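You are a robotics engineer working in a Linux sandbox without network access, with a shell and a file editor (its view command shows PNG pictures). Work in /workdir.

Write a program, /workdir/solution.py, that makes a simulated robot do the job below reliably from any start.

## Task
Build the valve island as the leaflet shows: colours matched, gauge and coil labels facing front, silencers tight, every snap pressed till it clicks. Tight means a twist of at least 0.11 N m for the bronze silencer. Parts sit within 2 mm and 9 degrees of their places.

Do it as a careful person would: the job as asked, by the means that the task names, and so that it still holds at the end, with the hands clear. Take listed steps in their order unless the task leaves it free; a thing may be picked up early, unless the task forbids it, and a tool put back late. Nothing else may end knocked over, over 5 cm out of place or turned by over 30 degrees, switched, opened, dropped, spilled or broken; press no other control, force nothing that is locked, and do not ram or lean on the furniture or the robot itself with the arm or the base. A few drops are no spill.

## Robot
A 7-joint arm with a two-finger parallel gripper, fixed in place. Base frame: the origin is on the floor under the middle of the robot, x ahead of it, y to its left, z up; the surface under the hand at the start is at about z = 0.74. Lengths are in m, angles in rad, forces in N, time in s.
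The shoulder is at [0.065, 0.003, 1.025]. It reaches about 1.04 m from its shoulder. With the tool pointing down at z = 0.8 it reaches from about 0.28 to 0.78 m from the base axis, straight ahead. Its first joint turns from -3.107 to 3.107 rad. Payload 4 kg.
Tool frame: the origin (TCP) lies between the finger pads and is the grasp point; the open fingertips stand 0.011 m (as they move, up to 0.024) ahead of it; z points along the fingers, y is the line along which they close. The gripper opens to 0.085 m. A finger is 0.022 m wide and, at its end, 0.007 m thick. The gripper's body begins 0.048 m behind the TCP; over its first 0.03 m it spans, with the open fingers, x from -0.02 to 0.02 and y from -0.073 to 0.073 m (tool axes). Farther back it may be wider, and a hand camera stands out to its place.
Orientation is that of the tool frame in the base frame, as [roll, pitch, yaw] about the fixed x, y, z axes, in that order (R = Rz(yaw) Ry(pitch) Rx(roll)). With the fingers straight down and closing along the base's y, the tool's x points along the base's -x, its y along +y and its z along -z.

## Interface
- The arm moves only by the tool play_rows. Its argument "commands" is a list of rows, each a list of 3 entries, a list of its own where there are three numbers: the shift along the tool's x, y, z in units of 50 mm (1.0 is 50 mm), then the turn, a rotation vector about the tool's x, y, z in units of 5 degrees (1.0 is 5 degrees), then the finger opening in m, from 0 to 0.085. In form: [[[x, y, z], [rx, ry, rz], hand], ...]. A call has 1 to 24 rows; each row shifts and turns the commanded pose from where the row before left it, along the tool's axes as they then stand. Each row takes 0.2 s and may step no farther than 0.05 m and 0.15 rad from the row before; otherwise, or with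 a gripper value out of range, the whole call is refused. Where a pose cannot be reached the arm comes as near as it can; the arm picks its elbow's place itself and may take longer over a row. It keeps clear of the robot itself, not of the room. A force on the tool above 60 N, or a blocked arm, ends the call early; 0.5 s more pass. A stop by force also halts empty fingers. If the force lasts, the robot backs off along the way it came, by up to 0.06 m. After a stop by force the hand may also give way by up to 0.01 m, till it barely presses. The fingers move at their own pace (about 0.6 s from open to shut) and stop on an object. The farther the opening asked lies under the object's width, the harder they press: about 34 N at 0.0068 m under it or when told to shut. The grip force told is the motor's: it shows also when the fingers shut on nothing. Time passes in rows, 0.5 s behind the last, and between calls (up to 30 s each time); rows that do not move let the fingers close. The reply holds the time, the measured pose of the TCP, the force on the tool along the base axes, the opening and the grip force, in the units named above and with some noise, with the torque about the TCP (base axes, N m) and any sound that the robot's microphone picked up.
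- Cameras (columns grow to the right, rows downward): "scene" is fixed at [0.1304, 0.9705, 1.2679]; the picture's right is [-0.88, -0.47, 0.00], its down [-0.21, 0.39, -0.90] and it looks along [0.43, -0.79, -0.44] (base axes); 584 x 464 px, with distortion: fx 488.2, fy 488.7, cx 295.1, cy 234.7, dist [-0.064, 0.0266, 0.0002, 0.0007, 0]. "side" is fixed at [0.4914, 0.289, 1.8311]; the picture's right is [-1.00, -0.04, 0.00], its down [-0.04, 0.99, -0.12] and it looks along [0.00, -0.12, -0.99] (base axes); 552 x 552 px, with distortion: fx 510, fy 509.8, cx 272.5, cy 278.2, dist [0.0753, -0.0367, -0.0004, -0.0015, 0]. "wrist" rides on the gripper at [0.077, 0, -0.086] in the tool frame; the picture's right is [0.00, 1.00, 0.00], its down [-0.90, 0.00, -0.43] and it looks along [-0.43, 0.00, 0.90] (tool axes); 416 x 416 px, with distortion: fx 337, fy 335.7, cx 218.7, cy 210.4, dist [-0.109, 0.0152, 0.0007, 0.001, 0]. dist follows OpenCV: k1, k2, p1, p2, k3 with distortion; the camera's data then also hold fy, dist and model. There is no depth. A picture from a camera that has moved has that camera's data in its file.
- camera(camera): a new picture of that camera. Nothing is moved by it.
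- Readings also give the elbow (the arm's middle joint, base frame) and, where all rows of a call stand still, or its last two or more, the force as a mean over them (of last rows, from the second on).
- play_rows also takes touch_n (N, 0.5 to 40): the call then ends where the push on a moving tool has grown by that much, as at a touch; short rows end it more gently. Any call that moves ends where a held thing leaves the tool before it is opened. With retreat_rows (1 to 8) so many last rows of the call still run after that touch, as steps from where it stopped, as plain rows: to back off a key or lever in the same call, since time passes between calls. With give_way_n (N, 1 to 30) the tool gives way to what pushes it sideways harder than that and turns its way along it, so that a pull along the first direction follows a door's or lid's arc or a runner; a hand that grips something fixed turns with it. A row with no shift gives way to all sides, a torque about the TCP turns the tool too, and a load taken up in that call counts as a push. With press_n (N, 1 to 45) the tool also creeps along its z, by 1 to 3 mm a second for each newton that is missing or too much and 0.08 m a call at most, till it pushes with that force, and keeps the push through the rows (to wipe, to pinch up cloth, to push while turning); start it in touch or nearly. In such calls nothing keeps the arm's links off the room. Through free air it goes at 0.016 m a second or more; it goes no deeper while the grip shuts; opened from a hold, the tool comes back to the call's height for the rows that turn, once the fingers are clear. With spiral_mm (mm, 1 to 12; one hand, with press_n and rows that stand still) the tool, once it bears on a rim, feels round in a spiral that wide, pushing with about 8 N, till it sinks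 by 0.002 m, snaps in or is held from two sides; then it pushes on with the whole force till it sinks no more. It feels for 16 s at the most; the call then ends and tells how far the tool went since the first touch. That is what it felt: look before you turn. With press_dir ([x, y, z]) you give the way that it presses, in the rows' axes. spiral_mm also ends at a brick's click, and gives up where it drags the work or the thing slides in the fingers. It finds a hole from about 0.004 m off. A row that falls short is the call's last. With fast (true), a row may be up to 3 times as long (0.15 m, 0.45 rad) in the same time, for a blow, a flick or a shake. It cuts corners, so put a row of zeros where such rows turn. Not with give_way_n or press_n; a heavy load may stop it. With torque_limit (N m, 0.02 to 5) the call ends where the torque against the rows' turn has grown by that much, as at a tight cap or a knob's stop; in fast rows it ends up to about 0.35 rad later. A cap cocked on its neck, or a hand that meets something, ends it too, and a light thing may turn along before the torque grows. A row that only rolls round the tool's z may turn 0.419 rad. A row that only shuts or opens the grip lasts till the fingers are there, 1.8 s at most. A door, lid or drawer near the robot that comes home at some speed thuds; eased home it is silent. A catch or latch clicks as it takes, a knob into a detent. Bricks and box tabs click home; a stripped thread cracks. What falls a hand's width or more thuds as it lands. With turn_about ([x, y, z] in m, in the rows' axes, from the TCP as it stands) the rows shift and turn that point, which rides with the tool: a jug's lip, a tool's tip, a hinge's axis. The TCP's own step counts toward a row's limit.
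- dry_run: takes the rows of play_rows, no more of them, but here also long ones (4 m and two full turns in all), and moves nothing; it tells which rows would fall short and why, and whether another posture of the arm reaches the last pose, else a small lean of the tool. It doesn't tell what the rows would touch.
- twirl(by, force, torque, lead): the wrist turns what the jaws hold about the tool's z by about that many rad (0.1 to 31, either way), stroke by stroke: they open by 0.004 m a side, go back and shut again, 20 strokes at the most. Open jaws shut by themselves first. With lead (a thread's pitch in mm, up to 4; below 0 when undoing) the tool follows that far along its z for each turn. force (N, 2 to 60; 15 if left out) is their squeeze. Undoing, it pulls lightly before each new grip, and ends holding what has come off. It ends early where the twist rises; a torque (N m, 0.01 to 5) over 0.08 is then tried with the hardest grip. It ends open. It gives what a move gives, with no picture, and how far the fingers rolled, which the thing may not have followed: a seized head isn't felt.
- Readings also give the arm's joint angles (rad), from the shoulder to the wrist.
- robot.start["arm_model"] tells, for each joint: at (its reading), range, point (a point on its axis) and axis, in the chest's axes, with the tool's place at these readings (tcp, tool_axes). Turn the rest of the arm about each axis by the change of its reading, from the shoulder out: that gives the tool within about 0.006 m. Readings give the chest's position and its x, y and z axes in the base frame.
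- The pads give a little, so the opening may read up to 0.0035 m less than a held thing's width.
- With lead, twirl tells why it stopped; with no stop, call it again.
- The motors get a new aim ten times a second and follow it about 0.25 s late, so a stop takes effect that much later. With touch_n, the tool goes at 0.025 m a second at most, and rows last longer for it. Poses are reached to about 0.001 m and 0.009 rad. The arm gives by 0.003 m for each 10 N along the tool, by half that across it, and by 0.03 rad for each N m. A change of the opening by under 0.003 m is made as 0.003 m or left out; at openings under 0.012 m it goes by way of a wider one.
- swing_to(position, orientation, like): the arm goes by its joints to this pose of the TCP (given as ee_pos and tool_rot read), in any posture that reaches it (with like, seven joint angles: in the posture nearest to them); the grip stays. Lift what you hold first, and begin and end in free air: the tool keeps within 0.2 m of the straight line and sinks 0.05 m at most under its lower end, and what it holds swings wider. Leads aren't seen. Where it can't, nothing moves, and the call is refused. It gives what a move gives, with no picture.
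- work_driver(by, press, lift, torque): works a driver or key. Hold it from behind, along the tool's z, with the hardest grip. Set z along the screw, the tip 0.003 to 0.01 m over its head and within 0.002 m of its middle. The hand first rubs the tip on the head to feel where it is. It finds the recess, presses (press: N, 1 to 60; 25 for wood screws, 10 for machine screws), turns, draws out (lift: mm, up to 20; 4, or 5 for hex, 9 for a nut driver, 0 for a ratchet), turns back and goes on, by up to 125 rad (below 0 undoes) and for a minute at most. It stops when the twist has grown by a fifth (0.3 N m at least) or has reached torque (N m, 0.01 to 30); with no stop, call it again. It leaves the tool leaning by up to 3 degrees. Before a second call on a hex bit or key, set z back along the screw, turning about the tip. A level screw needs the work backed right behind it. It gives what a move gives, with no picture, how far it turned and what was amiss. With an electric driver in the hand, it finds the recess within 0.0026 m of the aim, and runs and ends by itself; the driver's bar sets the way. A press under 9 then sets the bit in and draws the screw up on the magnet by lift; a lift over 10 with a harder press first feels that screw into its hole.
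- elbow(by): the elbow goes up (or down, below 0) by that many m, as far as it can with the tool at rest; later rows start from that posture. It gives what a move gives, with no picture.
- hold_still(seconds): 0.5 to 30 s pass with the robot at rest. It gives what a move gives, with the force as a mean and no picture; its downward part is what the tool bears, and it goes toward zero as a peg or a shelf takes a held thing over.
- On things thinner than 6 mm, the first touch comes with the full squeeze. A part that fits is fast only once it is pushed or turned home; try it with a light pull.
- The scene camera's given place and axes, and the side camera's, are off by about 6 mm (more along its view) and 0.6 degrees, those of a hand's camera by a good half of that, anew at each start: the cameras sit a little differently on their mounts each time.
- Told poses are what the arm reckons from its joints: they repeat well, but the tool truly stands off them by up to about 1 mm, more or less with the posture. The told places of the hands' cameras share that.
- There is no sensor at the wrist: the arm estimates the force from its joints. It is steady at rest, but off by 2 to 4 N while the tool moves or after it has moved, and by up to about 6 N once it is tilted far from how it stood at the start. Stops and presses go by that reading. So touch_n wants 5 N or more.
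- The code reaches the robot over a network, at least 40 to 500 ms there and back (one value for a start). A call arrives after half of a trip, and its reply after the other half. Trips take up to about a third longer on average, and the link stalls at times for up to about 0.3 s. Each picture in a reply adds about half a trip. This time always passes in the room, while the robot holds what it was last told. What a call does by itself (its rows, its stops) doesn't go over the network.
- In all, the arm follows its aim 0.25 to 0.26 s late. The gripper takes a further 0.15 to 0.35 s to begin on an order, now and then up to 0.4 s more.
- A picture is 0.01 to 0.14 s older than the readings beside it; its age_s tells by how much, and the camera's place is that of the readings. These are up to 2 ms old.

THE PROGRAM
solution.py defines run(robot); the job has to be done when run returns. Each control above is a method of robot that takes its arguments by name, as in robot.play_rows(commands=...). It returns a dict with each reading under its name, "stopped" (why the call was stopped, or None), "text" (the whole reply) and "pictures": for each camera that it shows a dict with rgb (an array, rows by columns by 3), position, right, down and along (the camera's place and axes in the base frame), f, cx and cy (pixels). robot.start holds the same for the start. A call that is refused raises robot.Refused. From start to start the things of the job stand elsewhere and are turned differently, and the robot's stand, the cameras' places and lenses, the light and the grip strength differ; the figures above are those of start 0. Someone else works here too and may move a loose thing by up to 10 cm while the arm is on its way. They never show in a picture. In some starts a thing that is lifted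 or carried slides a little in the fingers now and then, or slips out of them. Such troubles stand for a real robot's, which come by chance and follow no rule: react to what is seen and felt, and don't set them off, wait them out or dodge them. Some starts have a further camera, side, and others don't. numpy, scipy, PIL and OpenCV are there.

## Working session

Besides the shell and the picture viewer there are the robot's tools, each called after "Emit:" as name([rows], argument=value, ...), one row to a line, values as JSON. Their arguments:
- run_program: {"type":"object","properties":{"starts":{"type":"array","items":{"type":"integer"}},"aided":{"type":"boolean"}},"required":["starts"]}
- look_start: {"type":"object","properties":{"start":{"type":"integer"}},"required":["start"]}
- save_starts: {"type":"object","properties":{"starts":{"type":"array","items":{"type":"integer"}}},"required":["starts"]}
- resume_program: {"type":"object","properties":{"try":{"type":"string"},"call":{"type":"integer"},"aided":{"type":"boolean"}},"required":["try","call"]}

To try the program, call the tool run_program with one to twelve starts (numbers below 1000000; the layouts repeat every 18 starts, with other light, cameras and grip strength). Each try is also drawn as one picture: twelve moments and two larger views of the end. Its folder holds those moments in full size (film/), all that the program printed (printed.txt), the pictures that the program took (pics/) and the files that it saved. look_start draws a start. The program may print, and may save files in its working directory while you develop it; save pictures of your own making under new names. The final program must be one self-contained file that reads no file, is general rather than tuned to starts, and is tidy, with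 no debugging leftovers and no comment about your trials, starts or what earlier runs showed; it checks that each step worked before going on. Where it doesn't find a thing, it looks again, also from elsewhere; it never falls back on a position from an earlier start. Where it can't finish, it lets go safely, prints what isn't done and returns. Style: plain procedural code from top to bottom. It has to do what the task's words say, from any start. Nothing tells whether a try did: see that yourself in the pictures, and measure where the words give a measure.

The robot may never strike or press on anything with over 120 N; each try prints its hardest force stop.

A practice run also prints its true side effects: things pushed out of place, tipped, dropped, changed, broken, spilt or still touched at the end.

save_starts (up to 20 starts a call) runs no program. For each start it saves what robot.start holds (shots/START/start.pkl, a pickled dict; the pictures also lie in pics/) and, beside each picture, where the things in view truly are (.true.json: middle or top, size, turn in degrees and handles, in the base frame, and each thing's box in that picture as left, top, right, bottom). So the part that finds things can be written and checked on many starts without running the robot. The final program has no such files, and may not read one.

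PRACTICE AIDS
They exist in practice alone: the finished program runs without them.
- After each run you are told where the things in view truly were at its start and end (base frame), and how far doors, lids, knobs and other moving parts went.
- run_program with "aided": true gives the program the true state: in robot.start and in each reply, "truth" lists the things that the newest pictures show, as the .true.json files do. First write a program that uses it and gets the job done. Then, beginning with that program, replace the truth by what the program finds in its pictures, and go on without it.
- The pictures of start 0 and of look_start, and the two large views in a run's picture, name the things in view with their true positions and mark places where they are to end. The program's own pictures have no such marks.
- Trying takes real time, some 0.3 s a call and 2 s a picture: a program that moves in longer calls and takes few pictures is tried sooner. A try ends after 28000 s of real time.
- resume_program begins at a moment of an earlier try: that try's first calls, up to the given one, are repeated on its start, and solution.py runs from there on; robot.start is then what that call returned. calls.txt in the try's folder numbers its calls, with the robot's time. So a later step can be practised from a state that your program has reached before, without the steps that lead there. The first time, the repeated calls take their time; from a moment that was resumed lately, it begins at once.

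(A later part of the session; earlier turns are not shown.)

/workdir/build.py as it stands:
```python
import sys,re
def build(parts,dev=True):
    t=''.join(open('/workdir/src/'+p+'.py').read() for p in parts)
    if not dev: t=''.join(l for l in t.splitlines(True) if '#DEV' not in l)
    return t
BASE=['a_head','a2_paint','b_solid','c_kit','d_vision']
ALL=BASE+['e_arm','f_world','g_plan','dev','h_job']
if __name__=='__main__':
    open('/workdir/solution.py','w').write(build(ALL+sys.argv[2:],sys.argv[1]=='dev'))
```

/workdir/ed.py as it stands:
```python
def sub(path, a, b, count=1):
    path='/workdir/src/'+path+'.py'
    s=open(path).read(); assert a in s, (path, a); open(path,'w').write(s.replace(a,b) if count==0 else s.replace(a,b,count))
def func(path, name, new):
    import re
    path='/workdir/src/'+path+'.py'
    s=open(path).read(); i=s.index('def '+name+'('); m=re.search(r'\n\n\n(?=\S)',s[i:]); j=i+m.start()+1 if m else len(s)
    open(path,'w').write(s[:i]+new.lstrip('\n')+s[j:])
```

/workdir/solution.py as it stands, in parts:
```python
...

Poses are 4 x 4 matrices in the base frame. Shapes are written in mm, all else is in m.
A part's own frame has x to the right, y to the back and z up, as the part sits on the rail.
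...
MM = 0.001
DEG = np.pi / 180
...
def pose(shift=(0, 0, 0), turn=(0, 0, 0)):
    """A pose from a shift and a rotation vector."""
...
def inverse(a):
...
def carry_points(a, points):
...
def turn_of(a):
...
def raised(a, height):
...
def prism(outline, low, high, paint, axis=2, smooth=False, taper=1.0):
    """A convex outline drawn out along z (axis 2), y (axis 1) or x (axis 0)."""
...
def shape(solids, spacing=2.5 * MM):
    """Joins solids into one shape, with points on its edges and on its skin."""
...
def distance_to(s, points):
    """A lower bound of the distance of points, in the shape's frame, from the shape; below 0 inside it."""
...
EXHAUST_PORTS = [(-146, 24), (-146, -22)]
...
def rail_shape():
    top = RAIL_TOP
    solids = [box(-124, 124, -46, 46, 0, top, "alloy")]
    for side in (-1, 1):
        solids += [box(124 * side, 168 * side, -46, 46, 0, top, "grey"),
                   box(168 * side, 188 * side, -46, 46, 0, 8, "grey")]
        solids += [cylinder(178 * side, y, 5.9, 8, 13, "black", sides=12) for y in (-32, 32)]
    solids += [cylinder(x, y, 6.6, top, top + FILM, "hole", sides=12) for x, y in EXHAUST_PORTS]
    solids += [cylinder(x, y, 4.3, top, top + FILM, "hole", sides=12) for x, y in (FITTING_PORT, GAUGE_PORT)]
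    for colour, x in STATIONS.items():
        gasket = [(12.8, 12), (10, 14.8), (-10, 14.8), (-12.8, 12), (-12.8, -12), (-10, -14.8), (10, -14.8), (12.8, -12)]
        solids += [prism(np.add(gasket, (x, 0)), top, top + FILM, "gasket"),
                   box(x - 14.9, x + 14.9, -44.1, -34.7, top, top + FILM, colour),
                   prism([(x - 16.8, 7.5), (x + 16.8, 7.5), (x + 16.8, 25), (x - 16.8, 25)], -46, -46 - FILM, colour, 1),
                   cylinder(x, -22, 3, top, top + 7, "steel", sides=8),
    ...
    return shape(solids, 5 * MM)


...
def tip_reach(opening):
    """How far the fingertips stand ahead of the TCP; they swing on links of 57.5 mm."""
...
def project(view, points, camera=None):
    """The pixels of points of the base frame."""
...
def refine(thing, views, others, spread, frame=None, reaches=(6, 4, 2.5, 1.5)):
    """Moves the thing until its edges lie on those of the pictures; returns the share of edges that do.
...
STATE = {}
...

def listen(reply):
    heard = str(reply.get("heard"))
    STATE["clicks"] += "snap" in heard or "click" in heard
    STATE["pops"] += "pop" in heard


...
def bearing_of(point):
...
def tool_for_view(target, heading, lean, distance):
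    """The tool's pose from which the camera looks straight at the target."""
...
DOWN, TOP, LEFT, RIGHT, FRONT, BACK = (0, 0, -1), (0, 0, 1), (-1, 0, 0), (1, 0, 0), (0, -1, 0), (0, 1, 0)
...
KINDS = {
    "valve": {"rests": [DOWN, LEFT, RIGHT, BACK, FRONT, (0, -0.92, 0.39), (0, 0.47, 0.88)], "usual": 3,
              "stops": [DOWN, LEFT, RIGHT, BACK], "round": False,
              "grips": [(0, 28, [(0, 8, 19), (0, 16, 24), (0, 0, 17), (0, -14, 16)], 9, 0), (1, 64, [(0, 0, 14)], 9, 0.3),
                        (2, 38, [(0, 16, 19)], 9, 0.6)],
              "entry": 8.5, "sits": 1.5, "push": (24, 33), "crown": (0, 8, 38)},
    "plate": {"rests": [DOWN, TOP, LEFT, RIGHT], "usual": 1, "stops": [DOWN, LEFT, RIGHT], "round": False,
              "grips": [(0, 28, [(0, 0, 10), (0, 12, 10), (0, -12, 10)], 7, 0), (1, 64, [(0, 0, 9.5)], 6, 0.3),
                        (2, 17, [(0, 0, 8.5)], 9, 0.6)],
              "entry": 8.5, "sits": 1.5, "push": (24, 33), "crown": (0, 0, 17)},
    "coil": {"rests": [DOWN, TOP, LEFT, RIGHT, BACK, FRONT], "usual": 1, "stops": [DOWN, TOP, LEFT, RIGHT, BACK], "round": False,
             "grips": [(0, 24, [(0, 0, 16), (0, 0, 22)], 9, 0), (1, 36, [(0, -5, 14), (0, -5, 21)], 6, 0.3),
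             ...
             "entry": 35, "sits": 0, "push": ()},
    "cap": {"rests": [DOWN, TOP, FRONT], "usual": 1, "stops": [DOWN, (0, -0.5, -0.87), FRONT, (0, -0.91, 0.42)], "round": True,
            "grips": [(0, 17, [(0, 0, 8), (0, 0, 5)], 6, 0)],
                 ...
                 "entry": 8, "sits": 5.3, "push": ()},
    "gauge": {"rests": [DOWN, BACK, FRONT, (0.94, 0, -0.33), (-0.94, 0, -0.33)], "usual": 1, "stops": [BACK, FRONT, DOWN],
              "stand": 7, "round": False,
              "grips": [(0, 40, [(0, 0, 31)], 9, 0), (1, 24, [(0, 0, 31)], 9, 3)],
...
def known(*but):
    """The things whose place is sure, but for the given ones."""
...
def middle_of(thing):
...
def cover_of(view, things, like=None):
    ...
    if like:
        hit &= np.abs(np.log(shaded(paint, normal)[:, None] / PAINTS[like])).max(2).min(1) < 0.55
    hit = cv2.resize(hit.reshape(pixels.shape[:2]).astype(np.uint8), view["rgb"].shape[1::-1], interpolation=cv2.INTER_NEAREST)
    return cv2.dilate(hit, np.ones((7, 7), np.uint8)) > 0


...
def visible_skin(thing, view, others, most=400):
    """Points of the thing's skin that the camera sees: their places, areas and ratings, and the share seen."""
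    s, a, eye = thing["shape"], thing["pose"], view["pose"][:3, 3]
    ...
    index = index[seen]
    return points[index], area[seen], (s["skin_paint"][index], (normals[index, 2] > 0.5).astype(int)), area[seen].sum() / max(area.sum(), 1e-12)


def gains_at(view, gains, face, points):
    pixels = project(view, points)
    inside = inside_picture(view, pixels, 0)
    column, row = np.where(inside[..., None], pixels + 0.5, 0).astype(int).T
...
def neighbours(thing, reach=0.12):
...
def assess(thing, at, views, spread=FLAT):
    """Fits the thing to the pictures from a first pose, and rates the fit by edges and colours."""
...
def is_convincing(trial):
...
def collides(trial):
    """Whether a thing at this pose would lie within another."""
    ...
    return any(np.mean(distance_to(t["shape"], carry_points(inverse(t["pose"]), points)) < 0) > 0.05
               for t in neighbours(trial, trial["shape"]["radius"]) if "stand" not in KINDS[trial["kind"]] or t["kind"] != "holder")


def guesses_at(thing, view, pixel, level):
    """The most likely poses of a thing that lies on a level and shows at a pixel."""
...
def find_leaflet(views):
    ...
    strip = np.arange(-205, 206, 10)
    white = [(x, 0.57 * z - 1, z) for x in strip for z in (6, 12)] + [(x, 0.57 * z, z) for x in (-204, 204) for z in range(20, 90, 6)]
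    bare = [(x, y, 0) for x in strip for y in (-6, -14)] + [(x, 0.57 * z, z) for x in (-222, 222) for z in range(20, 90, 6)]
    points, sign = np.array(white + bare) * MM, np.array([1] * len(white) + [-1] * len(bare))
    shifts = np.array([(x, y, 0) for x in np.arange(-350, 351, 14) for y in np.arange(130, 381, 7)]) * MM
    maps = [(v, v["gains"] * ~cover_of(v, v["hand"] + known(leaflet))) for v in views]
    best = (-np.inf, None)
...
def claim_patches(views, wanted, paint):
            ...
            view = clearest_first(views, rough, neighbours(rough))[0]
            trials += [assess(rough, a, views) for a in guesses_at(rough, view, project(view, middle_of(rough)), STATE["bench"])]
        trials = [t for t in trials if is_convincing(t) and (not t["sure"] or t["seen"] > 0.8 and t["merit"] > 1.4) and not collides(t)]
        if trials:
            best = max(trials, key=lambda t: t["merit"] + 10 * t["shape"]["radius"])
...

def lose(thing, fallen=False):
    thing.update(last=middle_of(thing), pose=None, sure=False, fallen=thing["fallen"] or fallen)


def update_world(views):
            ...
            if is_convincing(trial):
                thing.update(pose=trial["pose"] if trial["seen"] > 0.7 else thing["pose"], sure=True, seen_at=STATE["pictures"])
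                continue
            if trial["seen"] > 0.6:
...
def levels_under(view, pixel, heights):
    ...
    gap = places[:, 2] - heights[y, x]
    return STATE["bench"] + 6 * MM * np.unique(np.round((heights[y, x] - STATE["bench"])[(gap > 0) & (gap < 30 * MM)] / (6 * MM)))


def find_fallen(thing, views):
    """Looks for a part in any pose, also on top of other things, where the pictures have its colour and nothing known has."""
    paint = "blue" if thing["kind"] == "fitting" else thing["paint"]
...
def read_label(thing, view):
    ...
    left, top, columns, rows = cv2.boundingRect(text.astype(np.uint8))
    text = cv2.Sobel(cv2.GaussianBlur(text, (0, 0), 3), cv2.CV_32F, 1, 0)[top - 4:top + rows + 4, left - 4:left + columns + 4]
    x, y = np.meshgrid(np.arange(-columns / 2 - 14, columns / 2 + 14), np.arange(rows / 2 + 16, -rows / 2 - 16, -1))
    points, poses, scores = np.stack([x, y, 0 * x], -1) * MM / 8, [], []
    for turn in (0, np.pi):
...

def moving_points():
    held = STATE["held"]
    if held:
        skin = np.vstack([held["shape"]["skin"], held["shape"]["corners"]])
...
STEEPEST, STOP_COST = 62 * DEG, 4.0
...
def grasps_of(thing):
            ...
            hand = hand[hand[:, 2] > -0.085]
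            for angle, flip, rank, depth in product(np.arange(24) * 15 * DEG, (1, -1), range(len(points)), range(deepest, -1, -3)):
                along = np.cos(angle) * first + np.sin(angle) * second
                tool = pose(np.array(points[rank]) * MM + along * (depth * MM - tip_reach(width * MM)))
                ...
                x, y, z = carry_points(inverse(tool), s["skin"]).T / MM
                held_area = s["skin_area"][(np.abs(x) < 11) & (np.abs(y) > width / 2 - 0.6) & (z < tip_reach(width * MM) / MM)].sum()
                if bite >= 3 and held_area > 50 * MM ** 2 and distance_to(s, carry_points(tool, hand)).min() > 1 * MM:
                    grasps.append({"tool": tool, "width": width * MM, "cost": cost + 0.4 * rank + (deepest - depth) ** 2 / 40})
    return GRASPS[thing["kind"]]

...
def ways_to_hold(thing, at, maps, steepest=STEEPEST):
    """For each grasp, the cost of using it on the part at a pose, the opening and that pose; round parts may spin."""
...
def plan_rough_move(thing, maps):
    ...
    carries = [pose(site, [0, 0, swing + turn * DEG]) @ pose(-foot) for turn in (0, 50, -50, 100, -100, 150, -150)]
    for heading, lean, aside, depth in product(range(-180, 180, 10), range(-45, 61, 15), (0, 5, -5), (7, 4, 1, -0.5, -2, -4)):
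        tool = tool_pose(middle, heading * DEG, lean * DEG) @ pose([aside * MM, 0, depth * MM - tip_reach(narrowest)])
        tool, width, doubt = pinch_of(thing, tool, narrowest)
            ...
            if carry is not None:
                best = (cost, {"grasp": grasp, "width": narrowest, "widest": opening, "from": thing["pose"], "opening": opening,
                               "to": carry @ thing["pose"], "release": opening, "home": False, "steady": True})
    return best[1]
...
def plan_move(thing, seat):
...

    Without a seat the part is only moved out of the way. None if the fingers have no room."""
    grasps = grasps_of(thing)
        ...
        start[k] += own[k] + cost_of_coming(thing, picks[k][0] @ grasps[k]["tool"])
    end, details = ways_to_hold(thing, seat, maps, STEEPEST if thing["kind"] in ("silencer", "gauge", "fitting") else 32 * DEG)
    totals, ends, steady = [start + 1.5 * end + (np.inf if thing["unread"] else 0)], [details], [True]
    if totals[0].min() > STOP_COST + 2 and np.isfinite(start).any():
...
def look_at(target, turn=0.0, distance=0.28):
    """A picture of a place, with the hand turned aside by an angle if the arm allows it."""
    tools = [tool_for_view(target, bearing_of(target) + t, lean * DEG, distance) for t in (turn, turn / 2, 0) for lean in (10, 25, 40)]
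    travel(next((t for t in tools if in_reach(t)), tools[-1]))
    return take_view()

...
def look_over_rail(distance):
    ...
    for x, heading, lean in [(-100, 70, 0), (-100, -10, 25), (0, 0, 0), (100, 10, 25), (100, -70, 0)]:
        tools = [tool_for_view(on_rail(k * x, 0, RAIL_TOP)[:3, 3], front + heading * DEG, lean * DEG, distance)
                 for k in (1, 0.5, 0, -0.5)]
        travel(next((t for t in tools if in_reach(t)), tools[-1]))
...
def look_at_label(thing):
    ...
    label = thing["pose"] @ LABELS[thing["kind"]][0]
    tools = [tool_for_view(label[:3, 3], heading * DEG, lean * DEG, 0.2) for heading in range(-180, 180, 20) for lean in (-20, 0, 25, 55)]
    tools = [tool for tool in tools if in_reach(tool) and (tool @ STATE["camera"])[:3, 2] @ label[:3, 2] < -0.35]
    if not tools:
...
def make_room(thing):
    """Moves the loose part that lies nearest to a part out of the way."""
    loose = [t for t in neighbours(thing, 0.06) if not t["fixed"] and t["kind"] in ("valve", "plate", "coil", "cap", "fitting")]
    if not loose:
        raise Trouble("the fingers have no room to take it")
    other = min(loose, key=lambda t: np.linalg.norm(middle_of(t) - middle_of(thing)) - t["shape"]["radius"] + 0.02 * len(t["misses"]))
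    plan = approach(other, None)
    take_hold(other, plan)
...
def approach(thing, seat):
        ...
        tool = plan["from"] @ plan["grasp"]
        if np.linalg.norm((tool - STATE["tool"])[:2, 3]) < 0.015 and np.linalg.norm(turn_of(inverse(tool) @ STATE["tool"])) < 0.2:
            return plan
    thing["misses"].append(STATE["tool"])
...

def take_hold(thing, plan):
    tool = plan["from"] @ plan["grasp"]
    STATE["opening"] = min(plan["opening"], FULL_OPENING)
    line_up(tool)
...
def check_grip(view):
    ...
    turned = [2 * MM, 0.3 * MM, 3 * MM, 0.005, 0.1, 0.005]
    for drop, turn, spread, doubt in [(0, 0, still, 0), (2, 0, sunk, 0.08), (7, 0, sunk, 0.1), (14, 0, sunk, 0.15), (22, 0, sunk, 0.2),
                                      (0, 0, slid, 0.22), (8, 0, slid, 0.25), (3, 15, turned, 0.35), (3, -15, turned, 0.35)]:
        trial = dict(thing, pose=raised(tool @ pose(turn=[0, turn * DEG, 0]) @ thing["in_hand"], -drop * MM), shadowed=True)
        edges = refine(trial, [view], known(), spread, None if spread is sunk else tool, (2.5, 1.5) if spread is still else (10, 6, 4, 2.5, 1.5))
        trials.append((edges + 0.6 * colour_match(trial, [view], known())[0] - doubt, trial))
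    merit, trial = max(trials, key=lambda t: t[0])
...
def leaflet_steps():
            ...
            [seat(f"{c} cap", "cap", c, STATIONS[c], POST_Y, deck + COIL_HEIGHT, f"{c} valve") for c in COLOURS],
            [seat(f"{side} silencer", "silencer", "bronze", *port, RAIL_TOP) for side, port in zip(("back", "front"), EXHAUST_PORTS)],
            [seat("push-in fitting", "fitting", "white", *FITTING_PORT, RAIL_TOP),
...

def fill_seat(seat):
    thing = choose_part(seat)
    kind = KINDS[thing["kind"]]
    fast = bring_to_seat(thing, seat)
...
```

```bash
cd /workdir && cp solution.py /tmp/before_tidy.py && python - <<'E'
from ed import sub, func
sub('a_head','''Poses are 4 x 4''','''The hand camera surveys the bench, and models of the parts are fitted to the edges and colours in its pictures.
Then, in the leaflet's order, each part is taken, turned upright if need be, fed into its seat and pushed until it
clicks or screwed until it is tight. Each seat is checked in a picture before the next part is fetched.

Poses are 4 x 4''')
sub('c_kit','''        for side in (-1, 1):
            for half, outline in [(11, [(gap, tip), (gap + 7.3, tip), (gap + 7.3, tip - 38), (gap, tip - 38)]),
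                                  (8, [(gap + 7.3, tip - 6), (gap + 13, tip - 7), (gap + 14.5, tip - 38), (gap + 7.3, tip - 38)]),
                                  (14, [(gap + 14, tip - 37), (gap + 28, tip - 44), (knee_y + 1, knee_z), (knee_y - 14, knee_z - 6)]),
                                  (18, [(gap + 2, tip - 42), (gap + 8, tip - 36), (gap + 16, tip - 42), (20, -78), (7, -72)])]:
                solids.append(prism(np.multiply(outline, (side, 1)), -half, half, "black", axis=0))
''','''        finger = [(11, [(gap, tip), (gap + 7.3, tip), (gap + 7.3, tip - 38), (gap, tip - 38)]),
                  (8, [(gap + 7.3, tip - 6), (gap + 13, tip - 7), (gap + 14.5, tip - 38), (gap + 7.3, tip - 38)]),
                  (14, [(gap + 14, tip - 37), (gap + 28, tip - 44), (knee_y + 1, knee_z), (knee_y - 14, knee_z - 6)]),
                  (18, [(gap + 2, tip - 42), (gap + 8, tip - 36), (gap + 16, tip - 42), (20, -78), (7, -72)])]
        for side, (half, outline) in product((-1, 1), finger):
            solids.append(prism(np.multiply(outline, (side, 1)), -half, half, "black", axis=0))
''')
sub('f_world','''"usual": 1, "stops": [DOWN, TOP, LEFT, RIGHT, BACK], "round": False,''','''"usual": 1,
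             "stops": [DOWN, TOP, LEFT, RIGHT, BACK], "round": False,''')
sub('f_world','''"usual": 1, "stops": [DOWN, (0, -0.5, -0.87)''','''"usual": 1,
            "stops": [DOWN, (0, -0.5, -0.87)''')
sub('f_world','''"usual": 1, "stops": [BACK, FRONT, DOWN],
              "stand": 7''','''"usual": 1,
              "stops": [BACK, FRONT, DOWN], "stand": 7''')
sub('f_world','''    hit = cv2.resize(hit.reshape(pixels.shape[:2]).astype(np.uint8), view["rgb"].shape[1::-1], interpolation=cv2.INTER_NEAREST)
''','''    hit = hit.reshape(pixels.shape[:2]).astype(np.uint8)
    hit = cv2.resize(hit, view["rgb"].shape[1::-1], interpolation=cv2.INTER_NEAREST)
''')
sub('f_world','''    return points[index], area[seen], (s["skin_paint"][index], (normals[index, 2] > 0.5).astype(int)), area[seen].sum() / max(area.sum(), 1e-12)
''','''    face = s["skin_paint"][index], (normals[index, 2] > 0.5).astype(int)
    return points[index], area[seen], face, area[seen].sum() / max(area.sum(), 1e-12)
''')
sub('f_world','their places, areas and ratings, and the share seen','their places, areas and faces, and the share seen')
sub('f_world','''def gains_at(view, gains, face, points):
''','''def gains_at(view, gains, face, points):
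    """The ratings, from -1 to 1, of the pixels at points; a face is a paint and whether it looks up."""
''')
sub('f_world','''               for t in neighbours(trial, trial["shape"]["radius"]) if "stand" not in KINDS[trial["kind"]] or t["kind"] != "holder")''',
'''               for t in neighbours(trial, trial["shape"]["radius"])
               if "stand" not in KINDS[trial["kind"]] or t["kind"] != "holder")''')
sub('f_world','''    white = [(x, 0.57 * z - 1, z) for x in strip for z in (6, 12)] + [(x, 0.57 * z, z) for x in (-204, 204) for z in range(20, 90, 6)]
    bare = [(x, y, 0) for x in strip for y in (-6, -14)] + [(x, 0.57 * z, z) for x in (-222, 222) for z in range(20, 90, 6)]
''','''    white = [(x, 0.57 * z - 1, z) for x in strip for z in (6, 12)]
    white += [(x, 0.57 * z, z) for x in (-204, 204) for z in range(20, 90, 6)]
    bare = [(x, y, 0) for x in strip for y in (-6, -14)]
    bare += [(x, 0.57 * z, z) for x in (-222, 222) for z in range(20, 90, 6)]
''')
sub('f_world','''            trials += [assess(rough, a, views) for a in guesses_at(rough, view, project(view, middle_of(rough)), STATE["bench"])]
        trials = [t for t in trials if is_convincing(t) and (not t["sure"] or t["seen"] > 0.8 and t["merit"] > 1.4) and not collides(t)]
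''','''            guesses = guesses_at(rough, view, project(view, middle_of(rough)), STATE["bench"])
            trials += [assess(rough, a, views) for a in guesses]
        trials = [t for t in trials
                  if is_convincing(t) and (not t["sure"] or t["seen"] > 0.8 and t["merit"] > 1.4) and not collides(t)]
''')
sub('f_world','''                thing.update(pose=trial["pose"] if trial["seen"] > 0.7 else thing["pose"], sure=True, seen_at=STATE["pictures"])
''','''                better = trial if trial["seen"] > 0.7 else thing
                thing.update(pose=better["pose"], sure=True, seen_at=STATE["pictures"])
''')
sub('f_world','''    return STATE["bench"] + 6 * MM * np.unique(np.round((heights[y, x] - STATE["bench"])[(gap > 0) & (gap < 30 * MM)] / (6 * MM)))
''','''    over_bench = (heights[y, x] - STATE["bench"])[(gap > 0) & (gap < 30 * MM)]
    return STATE["bench"] + 6 * MM * np.unique(np.round(over_bench / (6 * MM)))
''')
sub('f_world','Looks for a part in any pose, also on top of other things, where the pictures have its colour and nothing known has.','Looks for a part in any pose, also on top of other things, at patches of its colour that nothing else explains.')
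sub('f_world','''    text = cv2.Sobel(cv2.GaussianBlur(text, (0, 0), 3), cv2.CV_32F, 1, 0)[top - 4:top + rows + 4, left - 4:left + columns + 4]
''','''    text = cv2.Sobel(cv2.GaussianBlur(text, (0, 0), 3), cv2.CV_32F, 1, 0)
    text = text[top - 4:top + rows + 4, left - 4:left + columns + 4]
''')
sub('g_plan','''            for angle, flip, rank, depth in product(np.arange(24) * 15 * DEG, (1, -1), range(len(points)), range(deepest, -1, -3)):
''','''            angles, depths = np.arange(24) * 15 * DEG, range(deepest, -1, -3)
            for angle, flip, rank, depth in product(angles, (1, -1), range(len(points)), depths):
''')
sub('g_plan','''                held_area = s["skin_area"][(np.abs(x) < 11) & (np.abs(y) > width / 2 - 0.6) & (z < tip_reach(width * MM) / MM)].sum()
                if bite >= 3 and held_area > 50 * MM ** 2 and distance_to(s, carry_points(tool, hand)).min() > 1 * MM:
                    grasps.append({"tool": tool, "width": width * MM, "cost": cost + 0.4 * rank + (deepest - depth) ** 2 / 40})
''','''                under_pads = (np.abs(x) < 11) & (np.abs(y) > width / 2 - 0.6) & (z < tip_reach(width * MM) / MM)
                if (bite >= 3 and s["skin_area"][under_pads].sum() > 50 * MM ** 2
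                        and distance_to(s, carry_points(tool, hand)).min() > 1 * MM):
                    grasps.append({"tool": tool, "width": width * MM,
                                   "cost": cost + 0.4 * rank + (deepest - depth) ** 2 / 40})
''')
sub('g_plan','''    for heading, lean, aside, depth in product(range(-180, 180, 10), range(-45, 61, 15), (0, 5, -5), (7, 4, 1, -0.5, -2, -4)):
''','''    headings, leans = range(-180, 180, 10), range(-45, 61, 15)
    for heading, lean, aside, depth in product(headings, leans, (0, 5, -5), (7, 4, 1, -0.5, -2, -4)):
''')
sub('g_plan','''"from": thing["pose"], "opening": opening,
                               "to": carry @ thing["pose"], "release": opening, "home": False, "steady": True})''','''"home": False, "steady": True,
                               "from": thing["pose"], "opening": opening, "to": carry @ thing["pose"], "release": opening})''')
sub('g_plan','''    end, details = ways_to_hold(thing, seat, maps, STEEPEST if thing["kind"] in ("silencer", "gauge", "fitting") else 32 * DEG)
''','''    steepest = STEEPEST if thing["kind"] in ("silencer", "gauge", "fitting") else 32 * DEG
    end, details = ways_to_hold(thing, seat, maps, steepest)
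''')
sub('g_plan','''    Without a seat the part is only moved out of the way. None if the fingers have no room."""''','''    The plan holds the grasp, the part's poses before and after, the fingers' openings at both ends, whether the move
    takes the part home, and whether it stays as it is let go. Without a seat the part is only moved out of the way.
    None if the fingers have no room."""''')
sub('h_job','''    tools = [tool_for_view(target, bearing_of(target) + t, lean * DEG, distance) for t in (turn, turn / 2, 0) for lean in (10, 25, 40)]
''','''    tools = [tool_for_view(target, bearing_of(target) + t, lean * DEG, distance)
             for t in (turn, turn / 2, 0) for lean in (10, 25, 40)]
''')
sub('h_job','''lean * DEG, 0.2) for heading in range(-180, 180, 20) for lean''','''lean * DEG, 0.2)
             for heading in range(-180, 180, 20) for lean''')
sub('h_job','''    loose = [t for t in neighbours(thing, 0.06) if not t["fixed"] and t["kind"] in ("valve", "plate", "coil", "cap", "fitting")]
''','''    loose = [t for t in neighbours(thing, 0.06) if not t["fixed"] and t["kind"] not in ("holder", "silencer", "gauge")]
''')
sub('h_job','''    other = min(loose, key=lambda t: np.linalg.norm(middle_of(t) - middle_of(thing)) - t["shape"]["radius"] + 0.02 * len(t["misses"]))
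''','''    gaps = [np.linalg.norm(middle_of(t) - middle_of(thing)) - t["shape"]["radius"] + 0.02 * len(t["misses"]) for t in loose]
    other = loose[np.argmin(gaps)]
''')
sub('h_job','''        if np.linalg.norm((tool - STATE["tool"])[:2, 3]) < 0.015 and np.linalg.norm(turn_of(inverse(tool) @ STATE["tool"])) < 0.2:
''','''        shift, turn = (tool - STATE["tool"])[:2, 3], turn_of(inverse(tool) @ STATE["tool"])
        if np.linalg.norm(shift) < 0.015 and np.linalg.norm(turn) < 0.2:
''')
sub('h_job','''    for drop, turn, spread, doubt in [(0, 0, still, 0), (2, 0, sunk, 0.08), (7, 0, sunk, 0.1), (14, 0, sunk, 0.15), (22, 0, sunk, 0.2),
                                      (0, 0, slid, 0.22), (8, 0, slid, 0.25), (3, 15, turned, 0.35), (3, -15, turned, 0.35)]:
        trial = dict(thing, pose=raised(tool @ pose(turn=[0, turn * DEG, 0]) @ thing["in_hand"], -drop * MM), shadowed=True)
        edges = refine(trial, [view], known(), spread, None if spread is sunk else tool, (2.5, 1.5) if spread is still else (10, 6, 4, 2.5, 1.5))
''','''    cases = [(0, 0, still, 0), (2, 0, sunk, 0.08), (7, 0, sunk, 0.1), (14, 0, sunk, 0.15), (22, 0, sunk, 0.2),
             (0, 0, slid, 0.22), (8, 0, slid, 0.25), (3, 15, turned, 0.35), (3, -15, turned, 0.35)]
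    for drop, turn, spread, doubt in cases:
        guess = raised(tool @ pose(turn=[0, turn * DEG, 0]) @ thing["in_hand"], -drop * MM)
        trial = dict(thing, pose=guess, shadowed=True)
        reaches = (2.5, 1.5) if spread is still else (10, 6, 4, 2.5, 1.5)
        edges = refine(trial, [view], known(), spread, None if spread is sunk else tool, reaches)
''')
sub('h_job','''RAIL_TOP) for side, port in zip(("back", "front"), EXHAUST_PORTS)],''','''RAIL_TOP)
             for side, port in zip(("back", "front"), EXHAUST_PORTS)],''')
sub('h_job','''def take_hold(thing, plan):
''','''def take_hold(thing, plan):
    """Lowers the open fingers round a part and shuts them; their width tells whether they have it."""
''')
sub('h_job','''def fill_seat(seat):
''','''def fill_seat(seat):
    """Mounts a part in a seat, makes it fast and checks it."""
''')
sub('f_world','''def lose(thing, fallen=False):
''','''def lose(thing, fallen=False):
    """Gives up a thing's pose, so that it is looked for anew."""
''')
sub('g_plan','''def moving_points():
''','''def moving_points():
    """Points of the hand and of what it holds, in the tool frame."""
''')
sub('e_arm','''def listen(reply):
''','''def listen(reply):
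    """Counts the clicks of parts that go home and the pops of parts that come loose."""
''')
E
python build.py final && python -c "import solution" && awk 'length>125 {print FNR": "length}' solution.py; python - <<'E'
import ast,re
src=open('/workdir/solution.py').read(); t=ast.parse(src)
names=[n.id for n in ast.walk(t) if isinstance(n,ast.Name) and isinstance(n.ctx,ast.Load)]
import builtins
top=set()
for n in t.body:
    if isinstance(n,(ast.FunctionDef,ast.ClassDef)): top.add(n.name)
    elif isinstance(n,ast.Assign): top|={x.id for g in n.targets for x in ast.walk(g) if isinstance(x,ast.Name)}
    elif isinstance(n,(ast.Import,ast.ImportFrom)): top|={a.asname or a.name for a in n.names}
print('unused top',[n for n in top if n not in names])
for f in [n for n in t.body if isinstance(n,ast.FunctionDef)]:
    st={x.id for x in ast.walk(f) if isinstance(x,ast.Name) and isinstance(x.ctx,ast.Store)}|{a.arg for x in ast.walk(f) if isinstance(x,ast.arguments) for a in x.args+([x.vararg] if x.vararg else [])+([x.kwarg] if x.kwarg else [])}|{x.name for x in ast.walk(f) if isinstance(x,(ast.FunctionDef,ast.ExceptHandler)) and x is not f and x.name}
    ld={x.id for x in ast.walk(f) if isinstance(x,ast.Name) and isinstance(x.ctx,ast.Load)}
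    if st-ld-{'_'}: print(f.name,'unused',st-ld-{'_'})
    if ld-st-top-set(dir(builtins)): print(f.name,'UNDEFINED',ld-st-top-set(dir(builtins)))
    if st&top: print(f.name,'shadows',st&top)
for p in re.findall(r'^    "(\w+)": \(\(',src,re.M):
    if src.count(f'"{p}"')<2: print('paint unused',p)
E
python t_det.py 2 | tail -5 | cut -c1-120; python t_plan.py 6 | cut -c1-150
```

```text
unused top ['run']
move UNDEFINED {'step', 'turn'}
== 2 1.7 4.7 12.3 leaflet [0.09  0.222 0.   ] 7.0
    green valve d=[0.4 0.6 0.5] dyaw=0 tilt=90 (0.63, 0.92, 1.0)
    holder 1 [0.765 0.3   0.753] (0.79, 0.79, 0.81)
    holder 2 [ 0.765 -0.1    0.753] (0.83, 0.74, 0.89)
    fitting [0.734 0.055 0.75 ] (0.77, 0.78, 1.0)
== 6
2.8s  plan red valve [0.6452 0.4875 0.7541] cost 12.1 w64 tip [-9.  0. 16.] h94 l15 o76 -> (array([0.4 , 0.18, 0.75]), array([1., 0., 0.])) h-45 l15 o
1.9s  plan red valve [0.4253 0.1627 0.7541] cost 7.4 w64 tip [-1.  0. 11.] h135 l60 o76 -> home h-90 l-30 o76
1.9s  plan green valve [ 0.637  -0.084   0.7541] cost 11.4 w38 tip [-9. 16. 19.] h54 l0 o50 -> (array([ 0.46, -0.27,  0.75]), array([1., 0., 0.])) h-4
1.9s  plan green valve [ 0.4381 -0.2955  0.7541] cost 6.8 w64 tip [-1.  0. 11.] h45 l60 o76 -> home h-90 l-30 o76
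5.6s  plan fitting [0.5233 0.0303 0.7495] cost 102.8 w18 tip [-2. -7. 15.] h10 l0 o44 -> (array([ 0.52, -0.14,  0.75]), array([-0.,  1., -0.])) h-11 l
2.4s  plan fitting [ 0.5199 -0.1455  0.7493] cost 8.1 w18 tip [ 0.  0. 12.] h38 l30 o30 -> home h-75 l-60 o30
```

```bash
cd /workdir && python build.py dev && python -c "import solution" && python -c "
print([ (s,s%18) for s in [1009,2018,3030,4040,5049,6058,7068,8079,9088,10097,11112,12121]])"
```

```text
[(1009, 1), (2018, 2), (3030, 6), (4040, 8), (5049, 9), (6058, 10), (7068, 12), (8079, 15), (9088, 16), (10097, 17), (11112, 6), (12121, 7)]
```

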